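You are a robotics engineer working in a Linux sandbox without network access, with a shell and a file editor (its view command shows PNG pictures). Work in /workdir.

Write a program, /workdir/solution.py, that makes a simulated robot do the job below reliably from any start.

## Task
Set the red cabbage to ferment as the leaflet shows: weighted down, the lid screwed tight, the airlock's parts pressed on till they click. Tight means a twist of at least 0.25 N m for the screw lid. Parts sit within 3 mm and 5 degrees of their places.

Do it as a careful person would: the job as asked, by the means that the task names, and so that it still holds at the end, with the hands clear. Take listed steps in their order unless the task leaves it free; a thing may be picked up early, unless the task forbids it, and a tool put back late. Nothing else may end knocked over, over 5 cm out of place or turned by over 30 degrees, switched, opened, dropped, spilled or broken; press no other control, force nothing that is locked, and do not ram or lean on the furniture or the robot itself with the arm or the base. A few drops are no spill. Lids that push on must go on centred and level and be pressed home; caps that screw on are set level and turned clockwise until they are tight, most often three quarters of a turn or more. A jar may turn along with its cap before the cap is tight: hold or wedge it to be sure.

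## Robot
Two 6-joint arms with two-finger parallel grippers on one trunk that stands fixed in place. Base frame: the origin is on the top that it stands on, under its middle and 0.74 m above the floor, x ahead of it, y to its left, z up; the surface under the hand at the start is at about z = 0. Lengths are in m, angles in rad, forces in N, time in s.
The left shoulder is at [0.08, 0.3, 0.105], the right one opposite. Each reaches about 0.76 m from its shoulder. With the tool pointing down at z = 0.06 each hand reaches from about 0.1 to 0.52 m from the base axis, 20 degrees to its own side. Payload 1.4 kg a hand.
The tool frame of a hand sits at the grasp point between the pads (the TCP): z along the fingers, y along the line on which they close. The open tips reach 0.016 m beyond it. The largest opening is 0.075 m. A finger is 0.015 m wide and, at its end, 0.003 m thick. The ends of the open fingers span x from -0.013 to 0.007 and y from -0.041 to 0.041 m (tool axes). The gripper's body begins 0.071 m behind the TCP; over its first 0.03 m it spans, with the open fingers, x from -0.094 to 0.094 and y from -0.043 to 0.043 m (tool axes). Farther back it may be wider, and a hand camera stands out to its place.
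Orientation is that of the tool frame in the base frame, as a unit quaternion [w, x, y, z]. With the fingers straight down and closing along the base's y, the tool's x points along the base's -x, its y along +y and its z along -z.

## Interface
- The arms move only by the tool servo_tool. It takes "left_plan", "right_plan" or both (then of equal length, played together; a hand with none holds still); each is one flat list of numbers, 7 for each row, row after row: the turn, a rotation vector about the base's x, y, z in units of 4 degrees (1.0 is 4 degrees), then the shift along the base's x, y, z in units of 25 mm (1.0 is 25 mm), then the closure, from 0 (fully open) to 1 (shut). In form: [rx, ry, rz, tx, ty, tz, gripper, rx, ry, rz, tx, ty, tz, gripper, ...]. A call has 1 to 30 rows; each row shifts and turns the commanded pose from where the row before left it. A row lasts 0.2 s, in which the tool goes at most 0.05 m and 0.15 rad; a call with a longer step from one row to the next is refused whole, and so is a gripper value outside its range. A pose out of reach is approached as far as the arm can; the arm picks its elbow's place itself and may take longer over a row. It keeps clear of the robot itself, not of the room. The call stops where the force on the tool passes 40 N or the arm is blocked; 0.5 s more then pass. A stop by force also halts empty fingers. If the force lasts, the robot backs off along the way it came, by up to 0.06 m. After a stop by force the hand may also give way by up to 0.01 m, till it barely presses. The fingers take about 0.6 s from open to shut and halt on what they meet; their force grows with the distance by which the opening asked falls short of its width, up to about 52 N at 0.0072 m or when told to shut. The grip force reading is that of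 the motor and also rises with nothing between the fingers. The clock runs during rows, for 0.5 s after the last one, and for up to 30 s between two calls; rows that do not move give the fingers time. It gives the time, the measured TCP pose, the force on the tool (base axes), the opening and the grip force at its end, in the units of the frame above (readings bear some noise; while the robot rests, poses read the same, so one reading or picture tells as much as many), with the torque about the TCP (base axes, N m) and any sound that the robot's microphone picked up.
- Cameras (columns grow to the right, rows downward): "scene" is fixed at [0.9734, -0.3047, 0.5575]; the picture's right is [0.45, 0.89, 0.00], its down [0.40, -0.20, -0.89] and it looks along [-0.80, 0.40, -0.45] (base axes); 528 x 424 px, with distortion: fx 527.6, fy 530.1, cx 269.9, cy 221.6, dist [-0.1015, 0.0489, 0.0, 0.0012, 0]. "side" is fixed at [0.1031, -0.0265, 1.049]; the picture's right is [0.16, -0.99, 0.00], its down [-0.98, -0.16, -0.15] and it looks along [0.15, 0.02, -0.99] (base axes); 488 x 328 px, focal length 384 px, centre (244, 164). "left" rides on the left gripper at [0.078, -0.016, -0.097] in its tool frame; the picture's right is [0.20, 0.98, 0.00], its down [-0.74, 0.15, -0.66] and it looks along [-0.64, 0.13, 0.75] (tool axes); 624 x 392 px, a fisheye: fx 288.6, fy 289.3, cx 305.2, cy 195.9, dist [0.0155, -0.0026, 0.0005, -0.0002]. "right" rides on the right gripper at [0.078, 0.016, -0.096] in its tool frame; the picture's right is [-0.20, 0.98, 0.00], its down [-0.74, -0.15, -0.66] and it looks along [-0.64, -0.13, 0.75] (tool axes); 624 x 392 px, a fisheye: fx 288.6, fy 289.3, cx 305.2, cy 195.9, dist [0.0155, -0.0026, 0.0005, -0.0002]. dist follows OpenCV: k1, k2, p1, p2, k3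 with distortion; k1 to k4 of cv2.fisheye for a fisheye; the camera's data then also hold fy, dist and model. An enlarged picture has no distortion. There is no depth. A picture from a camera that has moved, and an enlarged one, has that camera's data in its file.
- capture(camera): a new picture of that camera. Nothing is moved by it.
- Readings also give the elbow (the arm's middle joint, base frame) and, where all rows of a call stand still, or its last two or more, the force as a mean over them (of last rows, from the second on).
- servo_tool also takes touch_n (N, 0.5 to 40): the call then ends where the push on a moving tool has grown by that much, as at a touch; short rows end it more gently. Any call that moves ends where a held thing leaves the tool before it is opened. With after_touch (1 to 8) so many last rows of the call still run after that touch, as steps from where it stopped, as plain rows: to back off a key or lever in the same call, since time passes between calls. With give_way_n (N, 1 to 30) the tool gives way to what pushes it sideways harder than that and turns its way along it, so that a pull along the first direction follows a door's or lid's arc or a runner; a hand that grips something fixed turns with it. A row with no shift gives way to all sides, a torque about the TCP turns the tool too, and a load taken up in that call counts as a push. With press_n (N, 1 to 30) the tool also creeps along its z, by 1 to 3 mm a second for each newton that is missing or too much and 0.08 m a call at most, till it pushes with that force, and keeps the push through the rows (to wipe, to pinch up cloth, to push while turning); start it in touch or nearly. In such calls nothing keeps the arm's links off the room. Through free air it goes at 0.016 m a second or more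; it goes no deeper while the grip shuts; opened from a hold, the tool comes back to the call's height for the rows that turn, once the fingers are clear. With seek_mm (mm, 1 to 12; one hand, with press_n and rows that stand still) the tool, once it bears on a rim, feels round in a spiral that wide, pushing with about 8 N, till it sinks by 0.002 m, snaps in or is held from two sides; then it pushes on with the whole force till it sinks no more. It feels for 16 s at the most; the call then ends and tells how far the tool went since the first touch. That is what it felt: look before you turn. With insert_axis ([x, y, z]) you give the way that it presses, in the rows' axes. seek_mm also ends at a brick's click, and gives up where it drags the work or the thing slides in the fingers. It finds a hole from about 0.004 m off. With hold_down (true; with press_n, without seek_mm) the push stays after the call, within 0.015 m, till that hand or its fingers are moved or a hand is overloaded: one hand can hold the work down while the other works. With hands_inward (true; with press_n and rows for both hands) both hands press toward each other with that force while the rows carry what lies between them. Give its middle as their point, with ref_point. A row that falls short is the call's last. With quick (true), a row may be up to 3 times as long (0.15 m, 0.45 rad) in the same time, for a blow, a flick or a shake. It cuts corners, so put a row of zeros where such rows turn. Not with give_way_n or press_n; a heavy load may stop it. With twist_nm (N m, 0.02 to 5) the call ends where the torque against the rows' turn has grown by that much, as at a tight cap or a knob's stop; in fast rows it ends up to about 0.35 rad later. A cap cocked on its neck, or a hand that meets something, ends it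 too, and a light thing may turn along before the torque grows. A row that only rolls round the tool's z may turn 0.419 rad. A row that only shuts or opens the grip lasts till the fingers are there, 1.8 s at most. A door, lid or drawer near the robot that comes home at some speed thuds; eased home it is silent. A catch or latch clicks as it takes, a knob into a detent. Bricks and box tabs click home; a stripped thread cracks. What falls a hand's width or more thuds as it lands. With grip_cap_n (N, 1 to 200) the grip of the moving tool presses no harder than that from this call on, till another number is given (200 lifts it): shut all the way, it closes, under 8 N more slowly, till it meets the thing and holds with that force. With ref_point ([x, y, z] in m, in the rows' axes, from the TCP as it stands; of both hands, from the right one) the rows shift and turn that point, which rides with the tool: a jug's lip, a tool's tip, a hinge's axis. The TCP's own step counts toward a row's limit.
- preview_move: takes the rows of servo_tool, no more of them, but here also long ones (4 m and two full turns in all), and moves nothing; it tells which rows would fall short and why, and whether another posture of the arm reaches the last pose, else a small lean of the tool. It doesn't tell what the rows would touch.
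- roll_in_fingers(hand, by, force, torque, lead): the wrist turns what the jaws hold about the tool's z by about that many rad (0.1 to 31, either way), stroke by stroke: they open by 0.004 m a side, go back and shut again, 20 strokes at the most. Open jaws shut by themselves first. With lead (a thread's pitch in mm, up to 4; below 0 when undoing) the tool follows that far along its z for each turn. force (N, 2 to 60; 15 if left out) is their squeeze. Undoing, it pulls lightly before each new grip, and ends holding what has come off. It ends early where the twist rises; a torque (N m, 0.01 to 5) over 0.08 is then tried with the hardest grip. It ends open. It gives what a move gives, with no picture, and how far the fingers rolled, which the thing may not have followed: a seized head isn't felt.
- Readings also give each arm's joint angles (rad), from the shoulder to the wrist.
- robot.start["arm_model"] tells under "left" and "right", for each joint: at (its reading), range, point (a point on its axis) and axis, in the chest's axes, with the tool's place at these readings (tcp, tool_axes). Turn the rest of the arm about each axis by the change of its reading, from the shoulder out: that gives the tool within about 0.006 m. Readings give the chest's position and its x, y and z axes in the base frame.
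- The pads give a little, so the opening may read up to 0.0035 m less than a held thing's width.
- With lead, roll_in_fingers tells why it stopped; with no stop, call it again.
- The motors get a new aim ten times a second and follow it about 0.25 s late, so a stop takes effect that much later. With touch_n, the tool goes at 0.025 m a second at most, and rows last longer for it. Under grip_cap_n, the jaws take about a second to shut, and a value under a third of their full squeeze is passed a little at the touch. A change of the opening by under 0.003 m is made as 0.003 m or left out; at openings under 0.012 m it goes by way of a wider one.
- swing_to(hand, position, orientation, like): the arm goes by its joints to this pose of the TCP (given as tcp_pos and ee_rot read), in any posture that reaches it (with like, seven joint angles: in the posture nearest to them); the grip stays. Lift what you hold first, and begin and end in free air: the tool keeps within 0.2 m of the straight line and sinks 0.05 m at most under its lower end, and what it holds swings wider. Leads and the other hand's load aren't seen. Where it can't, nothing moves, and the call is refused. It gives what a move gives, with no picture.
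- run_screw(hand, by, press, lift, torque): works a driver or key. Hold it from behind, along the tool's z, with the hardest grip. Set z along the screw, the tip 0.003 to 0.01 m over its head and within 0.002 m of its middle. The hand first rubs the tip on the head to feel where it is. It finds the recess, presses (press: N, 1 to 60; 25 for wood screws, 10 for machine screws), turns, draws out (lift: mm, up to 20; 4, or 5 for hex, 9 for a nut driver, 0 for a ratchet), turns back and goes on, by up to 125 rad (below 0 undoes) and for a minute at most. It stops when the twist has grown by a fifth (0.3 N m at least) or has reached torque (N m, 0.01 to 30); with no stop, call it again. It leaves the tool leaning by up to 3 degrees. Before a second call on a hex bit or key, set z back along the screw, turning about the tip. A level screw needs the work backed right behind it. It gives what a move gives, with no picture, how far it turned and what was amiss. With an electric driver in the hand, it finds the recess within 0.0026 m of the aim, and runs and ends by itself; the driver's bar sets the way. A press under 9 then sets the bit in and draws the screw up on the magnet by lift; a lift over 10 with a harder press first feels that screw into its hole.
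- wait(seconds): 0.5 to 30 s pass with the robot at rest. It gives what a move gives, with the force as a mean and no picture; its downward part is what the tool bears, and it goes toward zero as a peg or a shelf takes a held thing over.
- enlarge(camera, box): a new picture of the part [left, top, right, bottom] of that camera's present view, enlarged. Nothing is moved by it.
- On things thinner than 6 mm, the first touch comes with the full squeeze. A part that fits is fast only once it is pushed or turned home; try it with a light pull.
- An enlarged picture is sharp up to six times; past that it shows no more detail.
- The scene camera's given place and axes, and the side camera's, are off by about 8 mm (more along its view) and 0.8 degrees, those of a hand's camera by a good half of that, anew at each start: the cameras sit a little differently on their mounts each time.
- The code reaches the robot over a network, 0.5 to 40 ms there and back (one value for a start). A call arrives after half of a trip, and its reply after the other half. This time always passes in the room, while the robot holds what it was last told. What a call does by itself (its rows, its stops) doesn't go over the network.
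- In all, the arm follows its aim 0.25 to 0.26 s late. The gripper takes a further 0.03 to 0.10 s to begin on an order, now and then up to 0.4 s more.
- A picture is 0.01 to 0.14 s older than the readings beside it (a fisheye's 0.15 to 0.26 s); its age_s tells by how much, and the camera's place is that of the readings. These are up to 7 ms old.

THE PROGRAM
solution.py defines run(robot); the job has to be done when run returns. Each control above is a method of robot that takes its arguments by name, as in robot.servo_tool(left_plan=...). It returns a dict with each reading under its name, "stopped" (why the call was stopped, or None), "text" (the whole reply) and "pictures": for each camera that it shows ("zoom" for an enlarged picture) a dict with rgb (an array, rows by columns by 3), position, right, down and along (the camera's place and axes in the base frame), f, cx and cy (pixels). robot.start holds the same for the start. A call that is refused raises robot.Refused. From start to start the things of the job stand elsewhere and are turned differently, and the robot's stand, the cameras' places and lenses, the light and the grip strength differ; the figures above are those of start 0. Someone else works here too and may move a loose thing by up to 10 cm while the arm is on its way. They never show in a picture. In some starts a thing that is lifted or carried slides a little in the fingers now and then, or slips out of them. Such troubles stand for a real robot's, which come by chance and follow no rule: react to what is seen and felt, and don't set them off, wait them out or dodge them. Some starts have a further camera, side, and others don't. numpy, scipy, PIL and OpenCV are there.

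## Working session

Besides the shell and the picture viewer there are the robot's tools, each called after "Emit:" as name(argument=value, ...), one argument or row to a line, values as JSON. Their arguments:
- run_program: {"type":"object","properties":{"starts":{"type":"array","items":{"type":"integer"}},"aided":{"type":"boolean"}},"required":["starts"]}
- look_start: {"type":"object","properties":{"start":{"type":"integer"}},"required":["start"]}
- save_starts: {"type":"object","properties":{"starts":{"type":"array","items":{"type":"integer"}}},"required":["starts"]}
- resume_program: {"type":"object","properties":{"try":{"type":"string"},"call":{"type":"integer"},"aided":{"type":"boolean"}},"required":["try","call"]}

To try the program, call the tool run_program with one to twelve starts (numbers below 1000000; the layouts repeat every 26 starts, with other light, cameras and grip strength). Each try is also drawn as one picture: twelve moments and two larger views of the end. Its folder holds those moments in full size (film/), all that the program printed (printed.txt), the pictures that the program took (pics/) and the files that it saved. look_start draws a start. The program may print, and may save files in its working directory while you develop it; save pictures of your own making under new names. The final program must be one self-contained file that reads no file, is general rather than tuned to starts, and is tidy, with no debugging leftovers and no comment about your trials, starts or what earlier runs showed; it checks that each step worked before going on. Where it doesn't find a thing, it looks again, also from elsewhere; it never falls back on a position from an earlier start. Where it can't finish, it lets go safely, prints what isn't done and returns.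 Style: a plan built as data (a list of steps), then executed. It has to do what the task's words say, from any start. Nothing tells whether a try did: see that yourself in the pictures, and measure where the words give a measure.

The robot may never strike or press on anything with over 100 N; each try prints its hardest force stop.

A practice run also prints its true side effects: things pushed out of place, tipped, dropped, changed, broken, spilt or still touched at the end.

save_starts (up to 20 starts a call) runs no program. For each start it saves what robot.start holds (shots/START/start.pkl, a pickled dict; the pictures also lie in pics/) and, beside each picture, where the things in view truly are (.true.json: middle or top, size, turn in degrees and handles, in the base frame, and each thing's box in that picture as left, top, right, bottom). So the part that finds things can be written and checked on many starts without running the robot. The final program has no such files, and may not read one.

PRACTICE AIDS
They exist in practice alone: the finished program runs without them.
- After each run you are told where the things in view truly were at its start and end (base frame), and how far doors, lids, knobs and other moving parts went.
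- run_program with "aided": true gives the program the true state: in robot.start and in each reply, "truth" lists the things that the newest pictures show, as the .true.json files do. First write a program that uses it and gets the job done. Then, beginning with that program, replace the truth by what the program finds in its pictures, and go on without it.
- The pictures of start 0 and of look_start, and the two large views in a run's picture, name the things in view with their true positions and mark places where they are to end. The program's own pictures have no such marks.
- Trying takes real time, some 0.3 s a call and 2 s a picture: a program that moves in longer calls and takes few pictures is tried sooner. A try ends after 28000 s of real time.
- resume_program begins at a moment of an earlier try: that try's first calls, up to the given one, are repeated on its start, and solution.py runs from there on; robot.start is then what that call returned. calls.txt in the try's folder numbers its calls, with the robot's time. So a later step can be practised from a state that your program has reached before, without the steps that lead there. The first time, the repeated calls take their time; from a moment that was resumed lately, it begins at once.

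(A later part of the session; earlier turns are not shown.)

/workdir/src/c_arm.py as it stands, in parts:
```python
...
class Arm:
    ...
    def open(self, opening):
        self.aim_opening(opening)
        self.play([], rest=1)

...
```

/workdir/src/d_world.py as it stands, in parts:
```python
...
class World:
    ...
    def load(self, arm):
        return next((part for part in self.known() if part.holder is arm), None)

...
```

```bash
cd /workdir && cat src/d_world.py src/e_pilot.py src/f_lookout.py
```

```text
# ---------------------------------------------------------------- where things truly are

class Part:
    def __init__(self, name):
        self.name = name
        self.kind = KINDS[name.split()[0]]
        self.shape = Revolved(self.kind)
        self.pose = None      # in the holder's tool frame while held; None until found
        self.holder = None
        self.grasp = None
        self.tried = []       # the tool's axes in earlier attempts to take it
        self.fitted = name == "jar"   # it belongs to the assembly


class World:
    """A Kalman filter over the arms' errors, the cameras' mounts and the parts' poses."""
    PLAY = spread(1.2 * MM, 1.2 * MM, 0.3 * DEG, 0.3 * DEG)   # what no model of an arm tells
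    SLIDE = np.diag([1.5 * MM, 0.5 * MM, 1.5 * MM, 1.5 * DEG, 3 * DEG, 1.5 * DEG]) ** 2
    PUSH = spread(2.5 * MM, 0.2 * MM)
    LEAST_SUPPORT = 0.33
    CLEAR_SUPPORT = 0.42
    SIGHT = 0.48   # farther off, the parts are too small to be told apart

    def __init__(self, arms):
        self.arms = arms
        self.parts = {name: Part(name) for name in ["jar"] + [step.part for step in PLAN]}
        blocks = {name: np.zeros(6) for name in self.parts}
        for arm in arms:
            blocks[arm.name, "errors"] = np.ones(arm.error_modes(arm.joints).shape[1])
            blocks[arm.name, "mount"] = np.diag(spread(4.5 * MM, 5 * MM, 0.4 * DEG, 0.4 * DEG))
            blocks[arm.name, "play"] = np.diag(self.PLAY)
        ends = np.cumsum([len(block) for block in blocks.values()])
        self.at = {key: slice(end - len(blocks[key]), end) for key, end in zip(blocks, ends)}
        self.covariance = np.diag(np.concatenate(list(blocks.values())))
        self.state = np.zeros(ends[-1])
        self.last_joints = {arm.name: arm.joints for arm in arms}
        self.sockets = {}        # places of the block, known from the parts that stood in it
        self.surroundings = []   # the room around the board, where other things may stand
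        self.stack = {}          # the assembly's poses on the jar while the jar is missing

    def partner(self, arm):
        return next(other for other in self.arms if other is not arm)

    def error(self, arm, joints):
        modelled = arm.error_modes(joints) @ self.state[self.at[arm.name, "errors"]]
        return modelled + self.memory(arm, joints) * self.state[self.at[arm.name, "play"]]

    def memory(self, arm, joints):
        """How much of the play that was last seen still holds in another posture."""
        return np.exp(-np.linalg.norm(joints - self.last_joints[arm.name]) / 0.8)

    def tool(self, arm):
        return arm.reading.moved(self.error(arm, arm.joints))

    def camera(self, arm):
        return self.tool(arm) @ arm.mount.moved(self.state[self.at[arm.name, "mount"]], np.zeros(3))

    def reading_for(self, arm, tool):
        """What the motors have to read for the tool to be truly there."""
        reading = tool
        for _ in range(2):
            reading = tool.moved(-self.error(arm, arm.solve(reading)[0]))
        return reading

    def pose(self, part):
        return self.tool(part.holder) @ part.pose if part.holder else part.pose

    def load(self, arm):
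        return next((part for part in self.known() if part.holder is arm), None)

    def known(self):
        return [part for part in self.parts.values() if part.pose is not None]

    def missing(self):
        return [part for part in self.parts.values() if part.pose is None and part not in self.stack]

    def assembly(self):
        return [part for part in self.known() if part.fitted]

    def put(self, part, pose, covariance, holder=None, base=None):
        """Starts a part's estimate anew; on a base it shares that base's uncertainty."""
        part.pose, part.holder = pose, holder
        own, P = self.at[part.name], self.covariance
        P[own] = P[self.at[base.name]] if base else 0
        P[:, own] = P[:, self.at[base.name]] if base else 0
        P[own, own] += covariance

    def forget(self, part):
        """A part is no longer where it was. The assembly goes missing as a whole."""
        jar = self.parts["jar"]
        lost = self.assembly() if part.fitted else [part]
        self.stack.update({p: p.pose + -jar.pose.p for p in lost if p.fitted and p is not jar})
        for each in lost:
            each.pose = each.holder = None

    def welcome(self, part):
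        """Takes in a part that was just found, with all that its place tells."""
        if part.kind.rest:
            self.sockets[part] = part.pose.p
        if part.name == "jar":
            while self.stack:
                rider, pose = self.stack.popitem()
                self.put(rider, pose + part.pose.p, spread(0.5 * MM, 0.5 * MM), base=part)
            x, y, _ = part.pose.p
            self.surroundings = self.surroundings or [
                (x + 3.16, y, 3, 0.06), (x + 3.19, y, 3, 0.13), (x + 3.22, y, 3, 0.27),
                (x, y - 3.43, 3, 0.12)]

    def loosen(self, parts, covariance):
        """The parts may have moved together."""
        for a in parts:
            for b in parts:
                self.covariance[self.at[a.name], self.at[b.name]] += covariance

    def unsettle(self, part, scale=1.0):
        """The part may have slid in the fingers, or been pushed where it stands."""
        if part.holder:
            lever = transfer(part.pose.p - PADS)
            self.loosen([part], scale ** 2 * lever @ self.SLIDE @ lever.T)
        else:
            self.loosen(self.assembly() if part.fitted else [part], scale ** 2 * self.PUSH)

    def strain(self, arm):
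        """The arm bears on something, and bends in a way that its motors do not read."""
        play = self.at[arm.name, "play"]
        self.covariance[play, play] += 3 * self.PLAY

    def photograph(self, arm, points):
        for each in self.arms:
            kept, play = 0.9 * self.memory(each, each.joints), self.at[each.name, "play"]
            self.state[play] *= kept
            self.covariance[play] *= kept
            self.covariance[:, play] *= kept
            self.covariance[play, play] += (1 - kept ** 2) * self.PLAY
            self.last_joints[each.name] = each.joints
        return arm.photograph(self.camera(arm).inner(points))

    def tool_rows(self, arm, pivot):
        rows = np.zeros((6, len(self.state)))
        lever = transfer(pivot - arm.reading.p)
        rows[:, self.at[arm.name, "errors"]] = lever @ arm.error_modes(arm.joints)
        rows[:, self.at[arm.name, "play"]] = lever
        return rows

    def screens(self, arm, but):
        """All that may hide a part from the arm's camera, in that camera's frame."""
        things = [(part.shape, self.pose(part)) for part in self.known() if part is not but]
        things += [(Fingers(each.opening), self.tool(each)) for each in self.arms]
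        back = self.camera(arm).inverse()
        return [(shape, back @ pose) for shape, pose in things if back.outer(pose.p)[2] > 0]

    def compare(self, arm, view, part):
        """Fits a part in a view. Gives the match and what ties it to the filter's state."""
        pose, camera, tool = self.pose(part), self.camera(arm), self.tool(arm)
        rows = -self.tool_rows(arm, pose.p)
        rows[:, self.at[arm.name, "mount"]] = -transfer(pose.p - tool.p, tool.R)
        rows[:, self.at[part.name]] = np.eye(6)
        if part.holder:
            rows += self.tool_rows(part.holder, pose.p)
            rows[:, self.at[part.name]] = transfer(np.zeros(3), self.tool(part.holder).R)
        rows = transfer(np.zeros(3), camera.R.T) @ rows
        seen = camera.inverse() @ pose
        bias = spread(0.2 * MM, 0.2 * MM, *[0.2 * MM / part.shape.size + 0.1 * DEG] * 2)
        bias[:3, :3] += np.outer(seen.p, seen.p) * (0.15 * MM / part.shape.radius) ** 2
        from_middle = transfer(-seen.axis * part.shape.height / 2)
        doubt = rows @ self.covariance @ rows.T + from_middle @ bias @ from_middle.T
        return view.match(part.shape, seen, doubt, self.screens(arm, part)), rows, doubt

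    def absorb(self, match, rows, doubt):
        link = self.covariance @ rows.T
        self.state += link @ np.linalg.solve(doubt, match.twist)
        gain = match.information @ np.linalg.inv(np.eye(6) + doubt @ match.information)
        self.covariance -= link @ ((gain + gain.T) / 2) @ link.T
        for part in self.parts.values():
            if part.pose is not None:
                part.pose = part.pose.moved(self.state[self.at[part.name]])
            self.state[self.at[part.name]] = 0

    def observe(self, arm, view, part, least=LEAST_SUPPORT):
        match, rows, doubt = self.compare(arm, view, part)
        surprise = match.twist @ np.linalg.solve(doubt, match.twist)
        if match.support < least * part.kind.plain or surprise > 20:
            return False
        self.absorb(match, rows, doubt)
        return True

    def in_plain_view(self, arm, view, part):
        seen = self.camera(arm).inverse() @ self.pose(part)
        points = surround(seen, part.shape.radius, 0.5 * part.shape.height, part.shape.height)
        visible = view.shows(points) & (np.linalg.norm(points, axis=1) < self.SIGHT)
        for screen, place in self.screens(arm, part):
            visible &= ~screen.hides(place.inner(points), place.inverse().p)
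        return visible.mean() > 0.55

    def observe_fingers(self, arm, view):
        """Learns how the camera sits on its mount from where it sees its own fingers."""
        seen = self.camera(arm).inverse() @ self.tool(arm)
        rows = np.zeros((6, len(self.state)))
        rows[:, self.at[arm.name, "mount"]] = -transfer(np.zeros(3), seen.R)
        doubt = rows @ self.covariance @ rows.T + spread(0.2 * MM, 0.3 * MM, 0.2 * DEG, 0.2 * DEG)
        match = view.match(Fingers(arm.opening), seen, doubt)
        if match.support > 0.55:
            self.absorb(match, rows, doubt)
            return True
        return False

    def candidates(self, arm, view, part, posture):
        """Places in the view where the part may rest in this posture, the likeliest first."""
        tile, pitch = 40 * MM, 2.5 * MM
        back, shape = self.camera(arm).inverse(), part.shape
        fingers = [(Fingers(arm.opening), back @ self.tool(arm))]
        ticks = np.arange(-tile / 2, tile / 2, pitch)
        shifts = np.array([(x, y, 0) for x in ticks for y in ticks])
        inside = interior(shape)
        found = []
        for x in np.arange(0.06, 0.62, tile):
            for y in np.arange(-0.44, 0.45, tile):
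                pose = posture + [x, y, 0]
                seen = back @ pose
                middle = seen.outer(shape.height / 2 * UP)
                if not view.shows(middle) or np.linalg.norm(middle) > self.SIGHT:
                    continue
                moves = (shifts @ back.R.T)[:, None]
                fit = self.is_free(part, pose.outer(shape.height / 2 * UP) + shifts)
                if part.kind.hue:
                    fit &= view.has_hue(seen.outer(inside) + moves, part.kind.hue).mean(axis=1) > 0.4
                if not fit.any():
                    continue
                points, normals = view.outline(shape, seen, fingers)
                if len(points) >= view.FEWEST_POINTS:
                    scores = view.rough_support(view.project(points + moves[fit]), normals, 2)
                    found.append((scores.max(), pose + shifts[fit][scores.argmax()]))
        return sorted(found, key=lambda item: -item[0])

    def is_free(self, part, places):
        free = np.ones(len(places), bool)
        for other in self.known():
            if other is not part and not other.holder:
                gap = np.linalg.norm((places - other.pose.p)[:, :2], axis=1)
                free &= gap > 0.8 * max(other.shape.radius, part.shape.radius)
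        return free

    def discover(self, arm, view, part):
        """Looks for a part all over a view."""
        posture = Pose((BOARD_TOP + part.kind.rest * MM) * UP)
        doubt_at_rest = spread(3 * MM, 0.4 * MM)
        trials = []
        for _, pose in self.candidates(arm, view, part, posture)[:3]:
            self.put(part, pose, doubt_at_rest)
            if self.in_plain_view(arm, view, part):
                trials.append((self.compare(arm, view, part)[0].support, pose))
        support, pose = max(trials, key=lambda trial: trial[0], default=(0, None))
        part.pose = None
        return pose if support > 0.4 * part.kind.plain else None


def interior(shape):
    """Points that lie well inside a shape's solid."""
    ring = (shape.solid[:, 0].min() + shape.solid[:, 0].max()) / 2
    return np.array([(ring * np.cos(a), ring * np.sin(a), share * shape.solid[:, 1].max())
                     for a in np.arange(8) * np.pi / 4 for share in (0.7, 0.9)])


def surround(pose, radius, low, high):
    """Points around a stretch of a pose's z axis."""
    return pose.outer([(radius * np.cos(a), radius * np.sin(a), z)
                       for a in np.arange(12) * np.pi / 6 for z in (low, high)])


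# ---------------------------------------------------------------- moving among the things

class Pilot:
    """Takes the tools to true poses, clear of all that is known."""
    ROOM = 25 * MM   # a gap that is wide enough not to matter

    def __init__(self, world):
        self.world = world

    def columns(self, but=()):
        """What stands in the way, as upright cylinders (x, y, radius, top)."""
        rows = [(0, 0, 2.0, BOARD_TOP), (0, 0, 0.06, 2.0)]
        rows += [(*arm.foot[:2], 0.052, 0.135) for arm in self.world.arms]
        rows += [(*place[:2], 33 * MM, BLOCK_TOP) for place in self.world.sockets.values()]
        rows += self.world.surroundings
        for part in self.world.known():
            if not part.holder and part not in but:
                lean = np.hypot(*part.pose.axis[:2])
                for radius, height in part.shape.shoulders:
                    x, y, z = part.pose.outer(height * UP)
                    rows.append((x, y, radius, z + radius * lean))
        return np.array(rows)

    def body(self, arm, joints, opening):
        """The arm as groups of spheres: fingers, hand, forearm and what it carries."""
        links = arm.links(joints)
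        tool = links[-1].moved(self.world.error(arm, joints))
        groups = [*arm.spheres(tool, opening), beads(links[2].p, links[4].p, 0.045)]
        if part := self.world.load(arm):
            rims = surround(tool @ part.pose, part.shape.radius, 0, part.shape.height)
            groups.append(np.c_[rims, np.zeros(len(rims))])
        return groups, beads(links[1].p, links[2].p, 0.04)

    def gaps(self, arm, postures, opening, but=()):
        """For each posture, the gap between each group of spheres and each obstacle."""
        columns = self.columns(but)
        other = self.world.partner(arm)
        groups, upper_arm = self.body(other, other.joints, other.opening)
        partner = np.vstack([*groups, upper_arm])
        table = []
        for joints in postures:
            groups, upper_arm = self.body(arm, joints, opening)
            row = [sphere_gap(groups[1], upper_arm)]
            for spheres in groups:
                row += [*(column_gaps(spheres, columns) - spheres[:, 3:]).min(axis=0)]
                row += [] if other in but else [sphere_gap(spheres, partner)]
            table.append(row)
        return np.array(table)

    def awkwardness(self, arm, tools, opening=FULL_OPENING, but=()):
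        """A cost for these tool poses: infinite where they are out of reach or would collide."""
        postures, rooms = zip(*(arm.solve(self.world.reading_for(arm, tool)) for tool in tools))
        if min(rooms) < 0:
            return np.inf
        gaps = self.gaps(arm, postures, opening, but).min(axis=0)
        if gaps.min() < -2 * MM:
            return np.inf
        return (np.maximum(0, 1 - gaps / self.ROOM) ** 2).sum() + max(0, 1 - min(rooms) / 0.2) ** 2

    def obscurity(self, arm, tool, part):
        """The share of a part that other things hide from the camera of a hand in this pose."""
        rim = surround(part.pose, part.shape.radius, 0.7 * part.shape.height, part.shape.height)
        rays = np.linspace(rim, (tool @ arm.mount).p, 20)[1:]
        return (column_gaps(rays, self.columns([part])) < 0).any(axis=(0, 2)).mean()

    def route(self, arm, goal, opening):
        """Postures that lead to the goal, no higher over the things than is needed."""
        ends = [arm.within_limits(arm.solve(pose)[0]) for pose in (arm.reading, goal)]
        needed = np.minimum(self.gaps(arm, ends, opening).min(axis=0) - MM, self.ROOM)
        routes = []
        for height in max(arm.reading.p[2], goal.p[2]) + np.arange(0, 0.34, 0.03):
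            rise, fall = (arm.ascent(joints, min(height, 0.38)) for joints in ends)
            count = int(np.abs(fall[-1] - rise[-1]).max() / 0.07) + 2
            route = rise[:-1] + list(np.linspace(rise[-1], fall[-1], count)) + fall[-2::-1]
            routes.append(((self.gaps(arm, route, opening) - needed).min(), route))
            if routes[-1][0] >= 0:
                break
        spare, route = max(routes, key=lambda item: item[0])
        if spare < -0.7 * self.ROOM:
            raise Setback("no free way for the hand")
        return route

    def travel(self, arm, tool, opening=None):
        route = self.route(arm, self.world.reading_for(arm, tool), opening or arm.opening)
        if opening:
            arm.aim_opening(opening)
        arm.play([arm.links(joints)[-1] for joints in route[1:]], rest=2)
        if np.linalg.norm(arm.reading.p - arm.links(route[-1])[-1].p) > 30 * MM:
            raise Setback("the hand did not get there")

    def rise(self, arm, height):
        postures = arm.ascent(arm.solve(arm.reading)[0], arm.reading.p[2] + height)
        arm.play([arm.links(joints)[-1] for joints in postures[1:]], pace=9 * MM, rest=1)

    def glide(self, arm, *tools, **options):
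        return arm.play([self.world.reading_for(arm, tool) for tool in tools], **options)

    def settle(self, arm, tool, point=PADS, tolerance=0.7 * MM):
        """Works against the joints' friction until a point of the tool is where it should be."""
        for turn in range(6):
            now = self.world.tool(arm)
            place = now.outer(point)
            twist = np.r_[tool.outer(point) - place, now.twist_to(tool)[3:]]
            miss = np.linalg.norm(twist[:3] * [1, 1, 0.6])
            if miss > 4 * MM or np.linalg.norm(twist[3:]) > (1 + 0.3 * turn) * DEG:
                arm.play([arm.reading.moved(twist, place)], rest=1, pace=8 * MM)
            elif miss > tolerance:
                arm.nudge(twist[:3], place - now.p)
            else:
                return


def beads(a, b, radius):
    return np.c_[np.linspace(a, b, 7), np.full(7, radius)]


def column_gaps(points, columns):
    aside = np.linalg.norm(points[..., None, :2] - columns[:, :2], axis=-1) - columns[:, 2]
    above = points[..., 2:3] - columns[:, 3]
    return np.where((aside > 0) & (above > 0), np.hypot(aside, above), np.maximum(aside, above))


def sphere_gap(some, others):
    between = np.linalg.norm(some[:, None, :3] - others[:, :3], axis=2)
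    return (between - some[:, 3:] - others[:, 3]).min()


def cheapest(cost, middle, stride, count):
    """The least cost, and its angle, among angles around a preferred one."""
    turns = stride * np.arange(-count, count + 1)
    return min((cost(middle + turn) + 0.2 * turn ** 2, middle + turn) for turn in turns)


# ---------------------------------------------------------------- looking

class Lookout:
    """Decides which pictures to take, and from where."""
    # x, y toward the arm's own side, z, tilt and roll in degrees
    STATIONS = [(0.22, 0.26, 0.21, 20, 35), (0.22, 0.32, 0.20, 20, 100), (0.26, 0.13, 0.23, 18, 70),
                (0.27, 0.15, 0.23, 18, -100), (0.22, 0.32, 0.20, 20, -70), (0.36, 0.28, 0.20, 18, 20)]
    WIDE = np.array([(-0.68, 0, 1), (0.68, 0, 1), (0, -0.8, 1), (0, 0.25, 1)])

    def __init__(self, world, pilot):
        self.world, self.pilot = world, pilot

    def close_up(self, arm, parts):
        points = [surround(self.world.pose(part), part.shape.radius + 16 * MM, -10 * MM,
                           part.shape.height + 10 * MM) for part in parts]
        return self.world.photograph(arm, np.vstack(points))

    def track(self, arm, view, part):
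        """Sees a part in a view, also if it has slid or been pushed a little."""
        if self.world.observe(arm, view, part):
            return True
        before = self.world.covariance.copy()
        self.world.unsettle(part, 4 if part.holder else 7)
        if self.world.observe(arm, view, part, World.CLEAR_SUPPORT):
            return True
        self.world.covariance = before
        return False

    def locate(self, arm, part):
        if not self.track(arm, self.close_up(arm, [part]), part):
            self.world.forget(part)
            raise Setback(f"the {part.name} is not where it was")

    def watch(self, arms, part, base):
        """Looks at a part and its base with each of these hands. Gives those that were seen."""
        seen = set()
        for arm in arms:
            view = self.close_up(arm, [part, base])
            order = [part, base] if part.holder is arm else [base, part]
            seen |= {each for each in order if self.track(arm, view, each)}
        return seen

    def scan(self, arm):
        """Takes a wide picture, and looks in it for the parts that are missing."""
        world = self.world
        view = world.photograph(arm, world.camera(arm).outer(self.WIDE))
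        world.observe_fingers(arm, view)
        for part in world.known():
            if world.in_plain_view(arm, view, part):
                world.observe(arm, view, part, 0.55)
        for part in sorted(world.missing(), key=lambda p: (not p.kind.hue, -p.shape.radius)):
            pose = world.discover(arm, view, part)
            if pose:
                world.put(part, pose, spread(8 * MM, 0.4 * MM))
                if world.observe(arm, self.close_up(arm, [part]), part, World.CLEAR_SUPPORT):
                    world.welcome(part)
                else:
                    part.pose = None

    def station(self, arm, number):
        x, y, z, tilt, roll = self.STATIONS[number]
        place = np.array([x, y * arm.side, z])
        roll = rot([0, 0, arm.side * roll * DEG])
        return Pose(place, attitude(arm.heading(place), tilt * DEG) @ roll)

    def stand_by(self, arm):
        """Takes the idle hand to where it sees the jar's top across the other hand's view."""
        jar = self.world.parts["jar"].pose.p

        def post(heading):
            place = jar + [-0.19 * np.cos(heading), -0.19 * np.sin(heading), 0.23]
            outward = rot(10 * DEG * np.cross(unit(place - arm.foot - place[2] * UP), UP))
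            return Pose(place, outward @ attitude(heading, 24 * DEG))

        def cost(heading):
            return self.pilot.awkwardness(arm, [post(heading)])

        tool = post(cheapest(cost, arm.heading(jar) - arm.side * 10 * DEG, 10 * DEG, 5)[1])
        if np.linalg.norm(self.world.tool(arm).twist_to(tool) * np.repeat([1, 0.2], 3)) > 45 * MM:
            self.pilot.travel(arm, tool, FULL_OPENING)

    def search(self, first):
        """Goes from station to station, beginning with this arm, until no part is missing."""
        for number in range(len(self.STATIONS)):
            for arm in (first, self.world.partner(first)):
                if not self.world.missing():
                    return
                station = self.station(arm, number)
                if self.pilot.awkwardness(arm, [station]) < 3:
                    self.pilot.travel(arm, station, None if self.world.load(arm) else FULL_OPENING)
                    self.scan(arm)
```

```bash
cd /workdir && cat dev/tail.py build.sh lg.sh sm.sh pv.py dev/x.py dev/ed.py
```

```text
# ================================================================ development only
import pickle, time, traceback, os, base64
np.set_printoptions(precision=1, suppress=True, linewidth=220)
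TRUE = {'jar': 'red cabbage jar', 'plate': 'press plate', 'weight': 'stoneware weight', 'gasket': 'silicone gasket', 'lid': 'screw lid', 'ring': 'month ring', 'bung': 'rubber bung', 'cup': 'airlock cup', 'float': 'airlock float', 'cap': 'airlock cap'}
T0 = time.time()
class Spy:
    def __init__(s, robot):
        s.r, s.start, s.Refused, s.n, s.truth, s.calls, s.job, s.states = robot, robot.start, robot.Refused, 0, None, [], None, {}
    def __getattr__(s, name):
        def call(**k):
            s.n += 1
            r = getattr(s.r, name)(**k)
            if r.get('truth'): s.truth = r['truth']
            s.calls.append((s.n, name, k, {a: b for a, b in r.items() if a != 'pictures'}))
            if name == 'enlarge':
                s.pic = r['pictures']['zoom']
            elif name == 'servo_tool':
                h = 'left' if 'left_plan' in k else 'right'; rows = np.reshape(k[h + '_plan'], (-1, 7))
                extra = [l for l in r['text'].split('\n') if l and not l.startswith(('left_', 'right_', 'chest', 'clock', 'left joints', 'right joints'))]
                print(f"  #{s.n} t{r['clock']:.0f}/{time.time() - T0:.0f} {h[0]} n{len(rows)} d{rows[:, 3:6].sum(0) * 25} r{rows[:, :3].sum(0) * 4} -> {np.array(r[h + '_tcp_pos']) * 1e3} w{r[h + '_width'] * 1e3:.1f}/{r[h + '_finger_force']:.0f} F{np.array(r[h + '_wrist_force'])} T{r[h + '_torque']}", {a: b for a, b in k.items() if 'plan' not in a} or '', r['stopped'] or '', extra or '')
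            else:
                print(f'  #{s.n}', name, r['text'][:90] if name == 'preview_move' else k, r['stopped'])
            return r
        return call
def snapshot(job):
    w = job.world; nm = lambda x: x.name if x else None
    return pickle.dumps(dict(state=w.state, cov=w.covariance.astype('f8'), last=w.last_joints, sockets={p.name: v for p, v in w.sockets.items()}, sur=w.surroundings,
        parts={n: (p.pose and (p.pose.p, p.pose.R), nm(p.holder), p.fitted) for n, p in w.parts.items()},
        grasps={n: (p.grasp.arm.name, p.grasp.hold.p, p.grasp.hold.R, p.grasp.attitude) for n, p in w.parts.items() if p.grasp},
        arms={a.name: dict(closure=a.closure) for a in w.arms}))
def restore(job, blob):
    d = pickle.loads(blob); w = job.world; A = {a.name: a for a in w.arms}
    w.state, w.covariance, w.last_joints, w.surroundings = d['state'], d['cov'], d['last'], d['sur']
    w.sockets = {w.parts[n]: v for n, v in d['sockets'].items()}
    for n, (pose, h, f) in d['parts'].items():
        p = w.parts[n]; p.pose, p.holder, p.fitted = pose and Pose(*pose), A.get(h), f
    for n, g in d.get('grasps', {}).items(): w.parts[n].grasp = Grasp(A[g[0]], Pose(g[1], g[2]), g[3])
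    for n, a in d['arms'].items(): A[n].closure = a['closure']
def instrument(job, spy):
    w = job.world; spy.job = job; cur = {}
    def flush():
        if cur.get('im') is not None: cv2.imwrite('ov_%03d.jpg' % cur['n'], cur['im'][::-1, ::-1], [1, 88])
    op = w.photograph
    def photograph(arm, pts):
        flush(); v = op(arm, pts); v.n = spy.n; v.ov = np.ascontiguousarray(spy.pic['rgb'][..., ::-1]); cur.update(n=spy.n, im=v.ov)
        pickle.dump((snapshot(job), arm.name, {a.name: (a.reading.p, a.reading.R, a.joints, a.opening) for a in w.arms}, spy.pic, spy.truth), open('pic_%03d.pkl' % spy.n, 'wb'))
        return v
    w.photograph = photograph
    oc, oo = w.compare, w.observe
    def compare(arm, view, part):
        r = oc(arm, view, part); cur['m'] = r
        if r[0].support > 0 and cur.get('draw'):
            seen = (w.camera(arm).inverse() @ w.pose(part)).moved(r[0].twist)
            for u in view.project(view.outline(part.shape, seen, w.screens(arm, part), 9)[0]): cv2.circle(view.ov, tuple(int(x * 8) for x in u), 7, (0, 255, 0) if r[0].support > .33 else (0, 0, 255), -1, cv2.LINE_AA, 3)
        return r
    def observe(arm, view, part, *a, **k):
        cur['draw'] = 1; ok = oo(arm, view, part, *a, **k); cur['draw'] = 0; m, _, doubt = cur['m']; P = w.pose(part); c = P.outer(part.shape.height / 2 * UP); msg = ''
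        T = [t for t in spy.truth or [] if t['name'] == TRUE[part.name.split()[0]]]
        if T:
            t = min(T, key=lambda t: np.linalg.norm(c - t['centre'])); msg = f"err{(c - t['centre']) * 1e3} truetilt {t['tilt']} yaw {t.get('yaw')}"
        print(f"    @{view.n} {arm.name[0]} {part.name} {'ok' if ok else 'MISS'} s{m.support:.2f} x{m.twist @ np.linalg.solve(doubt, m.twist):.0f} tw{m.twist[:3] * 1e3}{m.twist[3:] / DEG} at{P.p * 1e3} lean{P.axis[:2] / DEG} {msg}")
        return ok
    w.compare, w.observe = compare, observe
    of = w.observe_fingers
    def fingers(arm, view):
        ok = of(arm, view); print(f'    @{view.n} fingers', ok, w.state[w.at[arm.name, 'mount']][:3] * 1e3); return ok
    w.observe_fingers = fingers
    def wrap(name):
        f = getattr(job, name)
        def g(*a, **k):
            open('state_%03d.pkl' % spy.n, 'wb').write(snapshot(job))
            print(f'== {name} after #{spy.n}', getattr(a[0], 'name', getattr(a[0], 'part', '')) if a else '', 'cpu %.0f' % time.process_time())
            try: r = f(*a, **k)
            except Setback as e:
                print('!! SETBACK in', name, e); raise
            if isinstance(r, Grasp): print('   grasp', r.arm.name, 'tilt %.0f' % (angle_between(r.hold.axis, -UP) / DEG), 'spin %.0f' % (np.arctan2(r.hold.axis[1], r.hold.axis[0]) / DEG))
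            return r
        setattr(job, name, g)
    for n in WRAP:
        if hasattr(job, n): wrap(n)
    return flush
WRAP = ['carry_out', 'choose_grasp', 'take', 'offer', 'insert', 'lay', 'press', 'screw', 'release', 'regrip', 'check', 'turn_over']
RESUME = None
def experiment(job, spy): 
    if hasattr(job, 'work'): return job.work(PLAN)
    for step in PLAN:
        if not job.world.parts[step.part].fitted: job.carry_out(step)
def run(robot):
    spy = Spy(robot)
    if RESUME:
        first = pickle.load(open(f'/workdir/runs/{RESUME[0]}/first.pkl', 'rb')); spy.start = first
    pickle.dump(spy.start, open('first.pkl', 'wb'))
    job = Job(spy)
    if RESUME:
        restore(job, open(f'/workdir/runs/{RESUME[0]}/state_%03d.pkl' % RESUME[1], 'rb').read()); spy.n = RESUME[1]
        r = spy.wait(seconds=0.5)
        for a in job.world.arms: a.note(r)
    flush = instrument(job, spy)
    try: experiment(job, spy)
    except Exception: print(traceback.format_exc()[-900:])
    finally:
        flush(); pickle.dump(spy.calls, open('calls.pkl', 'wb')); print('-' * 2500)
#!/bin/bash
# usage: build.sh [extra files]  (dev build);  build.sh final
cd /workdir
if [ "$1" = final ]; then cat src/*.py > solution.py; else cat src/*.py dev/tail.py "$@" > solution.py; fi
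python3 -c "import ast;ast.parse(open('/workdir/solution.py').read())"
#!/bin/bash
# lg.sh run from to [grep]
awk -v a=$2 -v b=$3 '{ if (match($0,/[#@][0-9]+/)) n=substr($0,RSTART+1,RLENGTH-1)+0; if (n>=a && n<=b) print }' /workdir/runs/$1/printed.txt | grep -E "${4:-.}" | sed 's/  */ /g; s/\[ /[/g; s/ \]/]/g; s/truetilt/tt/' | cut -c1-${W:-260}
#!/bin/bash
# summary of setbacks per run prefix
for d in /workdir/runs/$1*; do echo "--- $(basename $d) $(grep -E '^  #[0-9]+ t' $d/printed.txt | tail -1 | cut -c1-18)"; awk '{ if (match($0,/[#@][0-9]+/)) n=substr($0,RSTART+1,RLENGTH-1)+0; if ($0 ~ /^== carry_out/) printf "%s@%d ", $5, n; if ($0 ~ /SETBACK in carry_out/) {sub(/!! SETBACK in carry_out /,""); print "\n   !!" n, $0}; if ($0 ~ /Error|Not done|Refused|^Done/) print "\n" $0 }' $d/printed.txt | cut -c1-200; echo; done
import sys,pickle; from mont import mont
run,cols,w=sys.argv[1:4]
mont([pickle.load(open(f'/workdir/runs/{run}/pic_%03d.pkl'%int(n),'rb'))[3]['rgb'][::-1,::-1,::-1] if n[0]!='o' else f'/workdir/runs/{run}/ov_%03d.jpg'%int(n[1:]) for n in sys.argv[4:]],int(cols),int(w))
def experiment(job, spy):
    job.work(PLAN)
    arm = job.world.arms[0]; job.lookout.stand_by(arm); x, y, _ = job.world.parts['jar'].pose.p
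    for dy in (-.15, 0.02): job.world.photograph(arm, np.array([[x + .25, y + dy + a, z] for a in (-.1, .1) for z in (0.02, .26)]))
def sub(f, a, b):
    f = '/workdir/src/' + f if '/' not in f else f
    s = open(f).read(); assert s.count(a) == 1, (f, a, s.count(a)); open(f, 'w').write(s.replace(a, b))
```

```bash
cd /workdir && ./sm.sh 016; ./lg.sh 016_start7 266 284
```

```text
--- 016_start18   #348 t438/1101 r
plate@0 weight@46 weight@74 gasket@99 lid@129 ring@243 bung@270 
   !!280 the bung is not between the fingers
bung@282 
   !!295 the bung is not between the fingers
bung@297 
   !!309 the bung is not between the fingers
bung@311 
   !!322 the bung is not between the fingers
bung@324 
   !!335 the bung is not between the fingers
bung@337 
   !!348 the bung is not between the fingers

--- 016_start3   #252 t292/839 r 
plate@0 weight@59 weight@88 gasket@114 lid@139 ring@254 
   !!284 no free way for the hand
ring@284 
   !!316 no free way for the hand
ring@316 
   !!350 no free way for the hand
ring@350 
   !!385 no free way for the hand
ring@385 
   !!420 no free way for the hand
ring@420 
   !!455 no free way for the hand

--- 016_start4   #408 t616/1434 l
plate@0 weight@39 weight@67 gasket@94 lid@118 ring@234 bung@264 
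   !!274 the bung is not between the fingers
bung@276 
   !!292 the bung is not between the fingers
bung@294 
   !!322 not found
bung@322 
   !!351 not found
bung@351 
   !!379 not found
bung@379 
   !!407 not found

--- 016_start6   #358 t436/1142 r
plate@0 weight@47 weight@72 gasket@98 
   !!119 the gasket is caught on the jar
gasket@120 lid@137 ring@253 bung@279 
   !!288 the bung is not between the fingers
bung@290 
   !!301 the bung is not between the fingers
bung@303 
   !!315 the bung is not between the fingers
bung@317 
   !!328 the bung is not between the fingers
bung@330 
   !!344 the bung is not between the fingers
bung@346 
   !!358 the bung is not between the fingers

--- 016_start7   #345 t439/1149 r
plate@0 weight@45 weight@69 gasket@93 
   !!115 the gasket is caught on the jar
gasket@116 lid@133 ring@242 bung@268 
   !!277 the bung is not between the fingers
bung@279 
   !!290 the bung is not between the fingers
bung@292 
   !!303 the bung is not between the fingers
bung@305 
   !!316 the bung is not between the fingers
bung@318 
   !!331 the bung is not between the fingers
bung@333 
   !!345 the bung is not between the fingers

--- 016_start9   #350 t433/1137 r
plate@0 weight@41 weight@68 gasket@95 lid@121 ring@245 bung@272 
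   !!282 the bung is not between the fingers
bung@284 
   !!296 the bung is not between the fingers
bung@298 
   !!310 the bung is not between the fingers
bung@312 
   !!324 the bung is not between the fingers
bung@326 
   !!337 the bung is not between the fingers
bung@339 
   !!350 the bung is not between the fingers

 #266 t308/941 l n6 d[-1.4 1.4 35.7] r[-0. -0. 0.] -> [303.7 51.4 235.1] w67.9/0 F[-2. 2.1 -3.9] T[-0.03, -0.11, 0.06] 
 @267 r lid ok s0.76 x0 tw[0.1 0. 0.6][0. -0. -0.1] at[304.5 49.6 159.6] lean[0.4 -0.] err[4.6 -0.5 0.5] tt 0 yaw 174.0
 @267 r ring ok s0.78 x3 tw[-1.3 0.2 -2.8][0. 0. 0.2] at[305.1 48.3 179.4] lean[0.1 -0.1] err[5.1 -0.7 0.2] tt 0 yaw -161.0
 @268 l lid ok s0.72 x0 tw[0.2 -0.3 0.2][0.1 0. -0.] at[304.5 49.4 159.6] lean[0.4 -0.] err[4.7 -0.7 0.5] tt 0 yaw 174.0
 @268 l ring ok s0.80 x1 tw[0.1 0.3 -0.4][0.2 0.2 0.3] at[305.2 48.4 179.5] lean[0.1 -0.3] err[5.2 -0.6 0.2] tt 0 yaw -161.0
== carry_out after #268 bung cpu 35
== choose_grasp after #268 bung cpu 35
 #269 preview_move every row is in reach None
 grasp right tilt 30 spin 74
 #270 t314/951 l n15 d[-133.7 138.1 4.9] r[-4.8 -5.3 -0.] -> [168.4 187.4 240.7] w74.8/0 F[0.8 1.2 2.2] T[-0.06, -0.04, -0.1] 
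== take after #270 bung cpu 36
 #271 t317/955 r n15 d[-9.1 -55.6 -151.4] r[-2. 4.3 9.4] -> [211.5 -181.9 89.9] w43.9/0 F[-0.4 2.1 2.5] T[-0.12, 0.08, -0.08] 
 @272 r bung ok s0.70 x1 tw[1.4 1.6 1.6][-0. 0.1 0.1] at[216.4 -175.8 26.1] lean[0. 0.] err[3.4 -0.8 0.1] tt 0 yaw -88.0
 #273 t319/958 r n5 d[3.1 4.4 -20.] r[0.4 -0.7 -0.2] -> [215.4 -177.1 70.8] w43.9/0 F[-0.8 0. 1.8] T[-0.02, 0.07, 0.01] 
 @274 r bung ok s0.69 x0 tw[0.6 0.4 -0.2][0.2 -0. 0.1] at[216. -175.4 26.1] lean[0. 0.] err[3. -0.4 0.1] tt 0 yaw -88.0
 #275 t320/961 r n4 d[-1.2 -0. -11.6] r[0. 0. -0.8] -> [213.2 -176.3 58.6] w43.9/0 F[2.3 -0.6 2.2] T[0.01, 0.04, 0.05] 
 #276 t321/962 r n1 d[1.3 -0.9 -0.1] r[-0.1 0.1 -0.4] -> [214.2 -176.9 57.9] w43.9/0 F[-3.2 -0.8 -1.3] T[0.01, 0.02, 0.02] 
 #277 t324/968 r n2 d[0. 0. 0.] r[0. 0. 0.] -> [215.7 -177.4 57.5] w19.3/28 F[-2.4 -1.3 0.6] T[-0.03, -0.06, 0.02] {'grip_cap_n': 30} 
!! SETBACK in take the bung is not between the fingers
!! SETBACK in carry_out the bung is not between the fingers
the bung is not between the fingers
 #278 t324/971 r n2 d[0. 0. 0.] r[0. 0. 0.] -> [215.5 -176.9 57.8] w19.3/28 F[-1.6 -1.9 -1.2] T[0.0, 0.01, -0.01] 
 #279 t325/975 r n1 d[0. 0. 0.] r[0. 0. 0.] -> [215.8 -177.6 57.6] w44.4/0 F[1.7 2.4 2.9] T[-0.08, 0.02, 0.01] 
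== carry_out after #279 bung cpu 37
 #280 t329/980 r n16 d[2.7 -82.4 153.6] r[-17.5 -3.5 -27.1] -> [220.6 -256.8 212.7] w75.0/0 F[0.5 -1.1 -1.2] T[0.04, -0.05, 0.05] 
 @281 fingers True [-9.7 -1.8 7.8]
 @281 r cup ok s0.67 x1 tw[-0.7 0.6 -2.5][0.5 0. -0.2] at[219.1 -234.6 19.1] lean[0. 0.] err[4.1 -2.6 -0.4] tt 0 yaw -88.0
 @281 r float ok s0.87 x0 tw[-0.1 -1. 0.6][0. 0. 0.1] at[299.3 -250.3 12.] lean[0. 0.] err[4.3 -3.3 -0.5] tt 0 yaw -88.0
 @281 r cap ok s0.80 x0 tw[-0.5 0.2 -0.1][0.2 -0. -0.1] at[290.2 -169.6 12.] lean[0. 0.] err[3.2 -2.6 -0.1] tt 0 yaw -88.0
 @282 r bung ok s0.84 x0 tw[2.2 2.6 4.5][-0.2 -0. 0.1] at[217.5 -178.2 26.] lean[0. 0.] err[3.5 -3.2 0.] tt 0 yaw -84.0
== choose_grasp after #282 bung cpu 37
 #283 preview_move every row is in reach None
 grasp right tilt 30 spin -46
== take after #283 bung cpu 39
 #284 t338/995 r n30 d[26.2 119.6 1.4] r[21.6 -12.8 -88.6] -> [243.7 -137.9 212.9] w45.0/0 F[0.2 -3.5 -3.6] T[0.08, 0.0, 0.07] 
```

```bash
cd /workdir && W=330 ./lg.sh 016_start7 140 240 'twist_nm|== (screw|release|insert)'; W=330 ./lg.sh 016_start18 130 240 'twist_nm|== (screw|release|insert)'
```

```text
== insert after #151 lid cpu 24
== screw after #155 lid cpu 24
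 #157 t177/528 r n12 d[-8.1 4.7 -1.3] r[-3.4 -4.5 -73.2] -> [306.8 53.1 208.1] w36.4/41 F[-1.3 -5.2 12.] T[0.08, 0.17, 0.1] {'twist_nm': 0.45} 
 #171 t193/578 r n12 d[-11.9 4.4 -0.8] r[-3.3 -4.5 -73.] -> [305.2 50.2 211.8] w36.9/41 F[0.3 -2. 9.5] T[-0.27, 0.0, 0.13] {'twist_nm': 0.45} 
 #181 t205/621 r n12 d[-13.4 6.4 -0.9] r[-3.3 -4.4 -73.1] -> [302. 50.5 205.3] w36.3/40 F[1. -3.7 5.1] T[-0.1, 0.17, 0.13] {'twist_nm': 0.45} 
 #193 t220/663 r n12 d[-9.5 7. 0.2] r[-3.2 -4.7 -73.] -> [304.6 51.4 210.] w37.0/41 F[-0.6 -3.5 7.7] T[-0.1, 0.15, 0.1] {'twist_nm': 0.45} 
 #204 t234/706 r n12 d[-12.7 5.8 -0.7] r[-3.2 -4.5 -73.] -> [302.6 50.1 206.4] w36.3/41 F[1.2 -1.4 4.3] T[-0.22, 0.1, 0.13] {'twist_nm': 0.45} 
 #214 t246/757 r n12 d[-12.3 6.2 -0.7] r[-3.3 -4.5 -73.1] -> [302.9 50. 204.1] w37.0/41 F[-0.5 -1.3 8.] T[-0.3, -0.02, 0.11] {'twist_nm': 0.45} 
 #224 t259/810 r n12 d[-12.2 6.8 -0.8] r[-3.2 -4.4 -73.1] -> [302.4 50.7 204.1] w36.4/40 F[-0.2 -2.8 6.9] T[-0.26, 0.07, 0.11] {'twist_nm': 0.45} 
 #236 t273/865 r n12 d[-11.6 6.9 -0.2] r[-3.2 -4.4 -73.] -> [302.1 47.7 206.1] w36.2/37 F[0.3 5.9 7.3] T[-0.21, 0.02, -0.46] {'twist_nm': 0.45} stopped in row 11 (right hand): the torque grew by the amount asked; the commanded pose is now the measured one ['stopped in row 11 (right hand): the torque grew by the amount asked; the
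== release after #238 lid cpu 31
== insert after #149 lid cpu 21
== screw after #153 lid cpu 22
 #155 t171/481 r n12 d[-17.5 14. 0.7] r[-0.6 -2.8 -72.2] -> [353.6 70.3 216.9] w36.7/40 F[1. -7.5 7.] T[0.43, 0.25, 0.12] {'twist_nm': 0.45} 
 #166 t184/529 r n12 d[-17.1 6.8 1.7] r[-0.8 -2.8 -72.4] -> [354. 64.4 216.6] w37.0/40 F[1.4 -2.2 7.] T[-0.4, 0.14, 0.13] {'twist_nm': 0.45} 
 #177 t198/571 r n12 d[-14.9 4.4 2.4] r[-0.9 -2.8 -72.3] -> [355.7 64.8 216.7] w36.4/41 F[-0.8 -1.8 8.7] T[-0.28, 0.15, 0.12] {'twist_nm': 0.45} 
 #192 t214/616 r n12 d[-13.7 6.3 1.6] r[-0.8 -2.9 -72.3] -> [357.6 64.3 216.] w36.7/42 F[-1.2 -1.9 10.] T[-0.25, 0.11, 0.13] {'twist_nm': 0.45} 
 #204 t228/659 r n12 d[-13.6 6. 2.1] r[-0.9 -2.8 -72.3] -> [355.8 64.9 215.1] w36.7/40 F[-0.6 -2.9 8.5] T[-0.42, 0.13, 0.12] {'twist_nm': 0.45} 
 #215 t242/713 r n12 d[-14.5 6.9 1.2] r[-0.9 -2.7 -72.4] -> [355.5 64.9 214.7] w36.7/40 F[-0.2 -3.2 5.6] T[-0.21, -0.01, 0.1] {'twist_nm': 0.45} 
 #225 t254/764 r n12 d[-14.5 6.8 1.4] r[-0.9 -2.7 -72.4] -> [354.4 65. 211.3] w37.0/41 F[-0.4 -2.4 6.3] T[-0.23, 0.15, 0.12] {'twist_nm': 0.45} 
 #237 t267/814 r n12 d[-14.5 6.2 -0.3] r[-0.8 -2.8 -72.4] -> [361.7 61.3 215.9] w36.4/41 F[-5.2 -3.8 -0.5] T[-0.03, -0.19, -0.58] {'twist_nm': 0.45} stopped in row 9 (right hand): the torque grew by the amount asked; the commanded pose is now the measured one ['stopped in row 9 (right hand): the torque grew by the amount asked; 
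== release after #239 lid cpu 29
```

```bash
cd /workdir && ls runs/016_start7 | grep -v -E '^(pic_|ov_|state_)'; cat > dev/yaws.py <<'E'
import sys,pickle,numpy as np
for run in sys.argv[1:]:
    calls=pickle.load(open(f'/workdir/runs/{run}/calls.pkl','rb')); print('---',run); on=False
    last=None
    for n,name,k,r in calls:
        if 'twist_nm' in k: on=True; print(n,'stroke T',r['right_torque'][2], (r['stopped'] or '')[:20]); cnt=0
        if on and r.get('truth'):
            t={x['name']:x for x in r['truth']}
            l,j=t.get('screw lid'),t.get('red cabbage jar')
            cnt+=1
            if cnt==1 and l and j: print('   ',n,'lid',l['centre'],l['yaw'],l['tilt'],'jar',j['centre'],j['yaw'],j['tilt'],'rel',(l['yaw']-j['yaw']+180)%360-180)
E
python3 dev/yaws.py 016_start7 016_start18 016_start3 016_start4 016_start6 016_start9
```

```text
calls.pkl
calls.txt
film
film.png
first.pkl
pics
printed.txt
solution.py
--- 016_start7
157 stroke T 0.1 
    157 lid [0.308, 0.053, 0.186] -59.0 0 jar [0.308, 0.053, 0.092] -88.0 0 rel 29.0
171 stroke T 0.13 
    171 lid [0.308, 0.053, 0.185] -133.0 0 jar [0.308, 0.053, 0.092] -88.0 0 rel -45.0
181 stroke T 0.13 
    181 lid [0.308, 0.053, 0.185] 154.0 0 jar [0.308, 0.053, 0.092] -88.0 0 rel -118.0
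193 stroke T 0.1 
    193 lid [0.308, 0.053, 0.184] 80.0 0 jar [0.308, 0.053, 0.092] -88.0 0 rel 168.0
204 stroke T 0.13 
    204 lid [0.307, 0.053, 0.183] 6.0 0 jar [0.307, 0.053, 0.092] -88.0 0 rel 94.0
214 stroke T 0.11 
    214 lid [0.307, 0.053, 0.182] -67.0 0 jar [0.307, 0.053, 0.092] -88.0 0 rel 21.0
224 stroke T 0.11 
    224 lid [0.307, 0.053, 0.181] -141.0 0 jar [0.307, 0.053, 0.092] -88.0 0 rel -53.0
236 stroke T -0.46 stopped in row 11 (r
    236 lid [0.3, 0.05, 0.181] 174.0 0 jar [0.3, 0.05, 0.092] -99.0 0 rel -87.0
--- 016_start18
155 stroke T 0.12 
    155 lid [0.366, 0.059, 0.187] -118.0 1 jar [0.367, 0.058, 0.093] -90.0 1 rel -28.0
166 stroke T 0.13 
    166 lid [0.367, 0.056, 0.185] 169.0 0 jar [0.367, 0.057, 0.092] -90.0 0 rel -101.0
177 stroke T 0.12 
    177 lid [0.367, 0.057, 0.185] 94.0 0 jar [0.367, 0.057, 0.092] -90.0 0 rel -176.0
192 stroke T 0.13 
    192 lid [0.367, 0.057, 0.184] 21.0 0 jar [0.367, 0.057, 0.092] -90.0 0 rel 111.0
204 stroke T 0.12 
    204 lid [0.367, 0.057, 0.183] -52.0 0 jar [0.367, 0.057, 0.092] -90.0 0 rel 38.0
215 stroke T 0.1 
    215 lid [0.367, 0.057, 0.182] -124.0 0 jar [0.367, 0.057, 0.092] -90.0 0 rel -34.0
225 stroke T 0.12 
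    225 lid [0.367, 0.057, 0.181] 162.0 0 jar [0.367, 0.057, 0.092] -90.0 0 rel -108.0
237 stroke T -0.58 stopped in row 9 (ri
    237 lid [0.365, 0.055, 0.181] 127.0 0 jar [0.365, 0.055, 0.092] -92.0 0 rel -141.0
--- 016_start3
166 stroke T 0.13 
    166 lid [0.257, 0.047, 0.186] -94.0 0 jar [0.257, 0.047, 0.092] -89.0 0 rel -5.0
177 stroke T 0.1 
    177 lid [0.257, 0.047, 0.185] -167.0 0 jar [0.257, 0.047, 0.092] -89.0 0 rel -78.0
187 stroke T 0.14 
    187 lid [0.257, 0.047, 0.185] 120.0 0 jar [0.257, 0.047, 0.092] -89.0 0 rel -151.0
199 stroke T 0.15 
    199 lid [0.257, 0.047, 0.184] 46.0 0 jar [0.257, 0.047, 0.092] -89.0 0 rel 135.0
214 stroke T 0.05 
    214 lid [0.257, 0.047, 0.183] -29.0 0 jar [0.257, 0.047, 0.092] -89.0 0 rel 60.0
226 stroke T 0.12 
    226 lid [0.257, 0.047, 0.182] -102.0 0 jar [0.257, 0.047, 0.092] -89.0 0 rel -13.0
237 stroke T 0.14 
    237 lid [0.257, 0.047, 0.181] -173.0 0 jar [0.257, 0.047, 0.092] -89.0 0 rel -84.0
248 stroke T -0.56 stopped in row 9 (ri
    248 lid [0.257, 0.046, 0.181] 151.0 0 jar [0.257, 0.046, 0.092] -89.0 0 rel -120.0
--- 016_start4
141 stroke T 0.13 
    141 lid [0.341, 0.088, 0.187] -115.0 0 jar [0.342, 0.088, 0.092] -88.0 0 rel -27.0
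152 stroke T 0.11 
    152 lid [0.342, 0.087, 0.186] 171.0 0 jar [0.342, 0.087, 0.092] -88.0 0 rel -101.0
162 stroke T 0.11 
    162 lid [0.342, 0.087, 0.185] 115.0 0 jar [0.342, 0.087, 0.092] -88.0 0 rel -157.0
173 stroke T 0.16 
    173 lid [0.342, 0.087, 0.184] 62.0 0 jar [0.342, 0.087, 0.092] -88.0 0 rel 150.0
183 stroke T 0.15 
    183 lid [0.342, 0.087, 0.184] -11.0 0 jar [0.342, 0.087, 0.092] -88.0 0 rel 77.0
198 stroke T 0.11 
    198 lid [0.342, 0.087, 0.183] -79.0 0 jar [0.342, 0.087, 0.092] -88.0 0 rel 9.0
208 stroke T 0.13 
    208 lid [0.342, 0.087, 0.182] -147.0 0 jar [0.342, 0.087, 0.092] -88.0 0 rel -59.0
219 stroke T 0.13 
    219 lid [0.342, 0.087, 0.181] 140.0 0 jar [0.342, 0.087, 0.092] -88.0 0 rel -132.0
228 stroke T -0.38 stopped in row 7 (ri
    228 lid [0.337, 0.086, 0.181] 110.0 0 jar [0.337, 0.086, 0.092] -93.0 0 rel -157.0
--- 016_start6
166 stroke T 0.08 
    166 lid [0.333, 0.077, 0.186] -117.0 0 jar [0.333, 0.077, 0.092] -89.0 0 rel -28.0
177 stroke T 0.13 
    177 lid [0.333, 0.077, 0.185] 171.0 0 jar [0.333, 0.077, 0.092] -89.0 0 rel -100.0
191 stroke T 0.16 
    191 lid [0.333, 0.077, 0.185] 97.0 0 jar [0.333, 0.077, 0.092] -90.0 0 rel -173.0
203 stroke T 0.1 
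    203 lid [0.333, 0.077, 0.184] 25.0 0 jar [0.333, 0.077, 0.092] -90.0 0 rel 115.0
214 stroke T 0.11 
    214 lid [0.333, 0.077, 0.183] -48.0 0 jar [0.333, 0.077, 0.092] -90.0 0 rel 42.0
225 stroke T 0.1 
    225 lid [0.333, 0.077, 0.182] -123.0 0 jar [0.333, 0.077, 0.092] -90.0 0 rel -33.0
235 stroke T 0.11 
    235 lid [0.333, 0.077, 0.181] 164.0 0 jar [0.333, 0.077, 0.092] -90.0 0 rel -106.0
247 stroke T -0.23 stopped in row 9 (ri
    247 lid [0.33, 0.075, 0.181] 128.0 0 jar [0.33, 0.075, 0.092] -92.0 0 rel -140.0
--- 016_start9
147 stroke T 0.1 
    147 lid [0.343, 0.059, 0.186] -64.0 0 jar [0.343, 0.059, 0.092] -87.0 0 rel 23.0
158 stroke T 0.1 
    158 lid [0.343, 0.059, 0.185] -138.0 0 jar [0.343, 0.059, 0.092] -88.0 0 rel -50.0
169 stroke T 0.14 
    169 lid [0.343, 0.059, 0.185] 149.0 0 jar [0.343, 0.059, 0.092] -88.0 0 rel -123.0
183 stroke T 0.09 
    183 lid [0.343, 0.059, 0.184] 75.0 0 jar [0.343, 0.059, 0.092] -88.0 0 rel 163.0
195 stroke T 0.13 
    195 lid [0.343, 0.059, 0.183] 3.0 0 jar [0.343, 0.059, 0.092] -88.0 0 rel 91.0
209 stroke T 0.1 
    209 lid [0.343, 0.059, 0.182] -73.0 0 jar [0.343, 0.059, 0.092] -88.0 0 rel 15.0
224 stroke T 0.13 
    224 lid [0.343, 0.059, 0.181] -147.0 0 jar [0.343, 0.059, 0.092] -88.0 0 rel -59.0
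239 stroke T -0.55 stopped in row 8 (ri
    239 lid [0.343, 0.057, 0.181] -176.0 0 jar [0.343, 0.057, 0.092] -86.0 0 rel -90.0
```

```bash
cd /workdir && python3 pv.py 016_start7 2 800 347 348 2>&1 || ls runs/016_start7 | grep pic_3 | tail -3
```

```text
Traceback (most recent call last):
  File "/workdir/pv.py", line 3, in <module>
    mont([pickle.load(open(f'/workdir/runs/{run}/pic_%03d.pkl'%int(n),'rb'))[3]['rgb'][::-1,::-1,::-1] if n[0]!='o' else f'/workdir/runs/{run}/ov_%03d.jpg'%int(n[1:]) for n in sys.argv[4:]],int(cols),int(w))
                      ~~~~^^^^^^^^^^^^^^^^^^^^^^^^^^^^^^^^^^^^^^^^^^^^^^^^^
FileNotFoundError: [Errno 2] No such file or directory: '/workdir/runs/016_start7/pic_348.pkl'
pic_342.pkl
pic_346.pkl
pic_347.pkl
```

```bash
cd /workdir && python3 pv.py 016_start7 2 800 346 347
```

```text
(no output)
```

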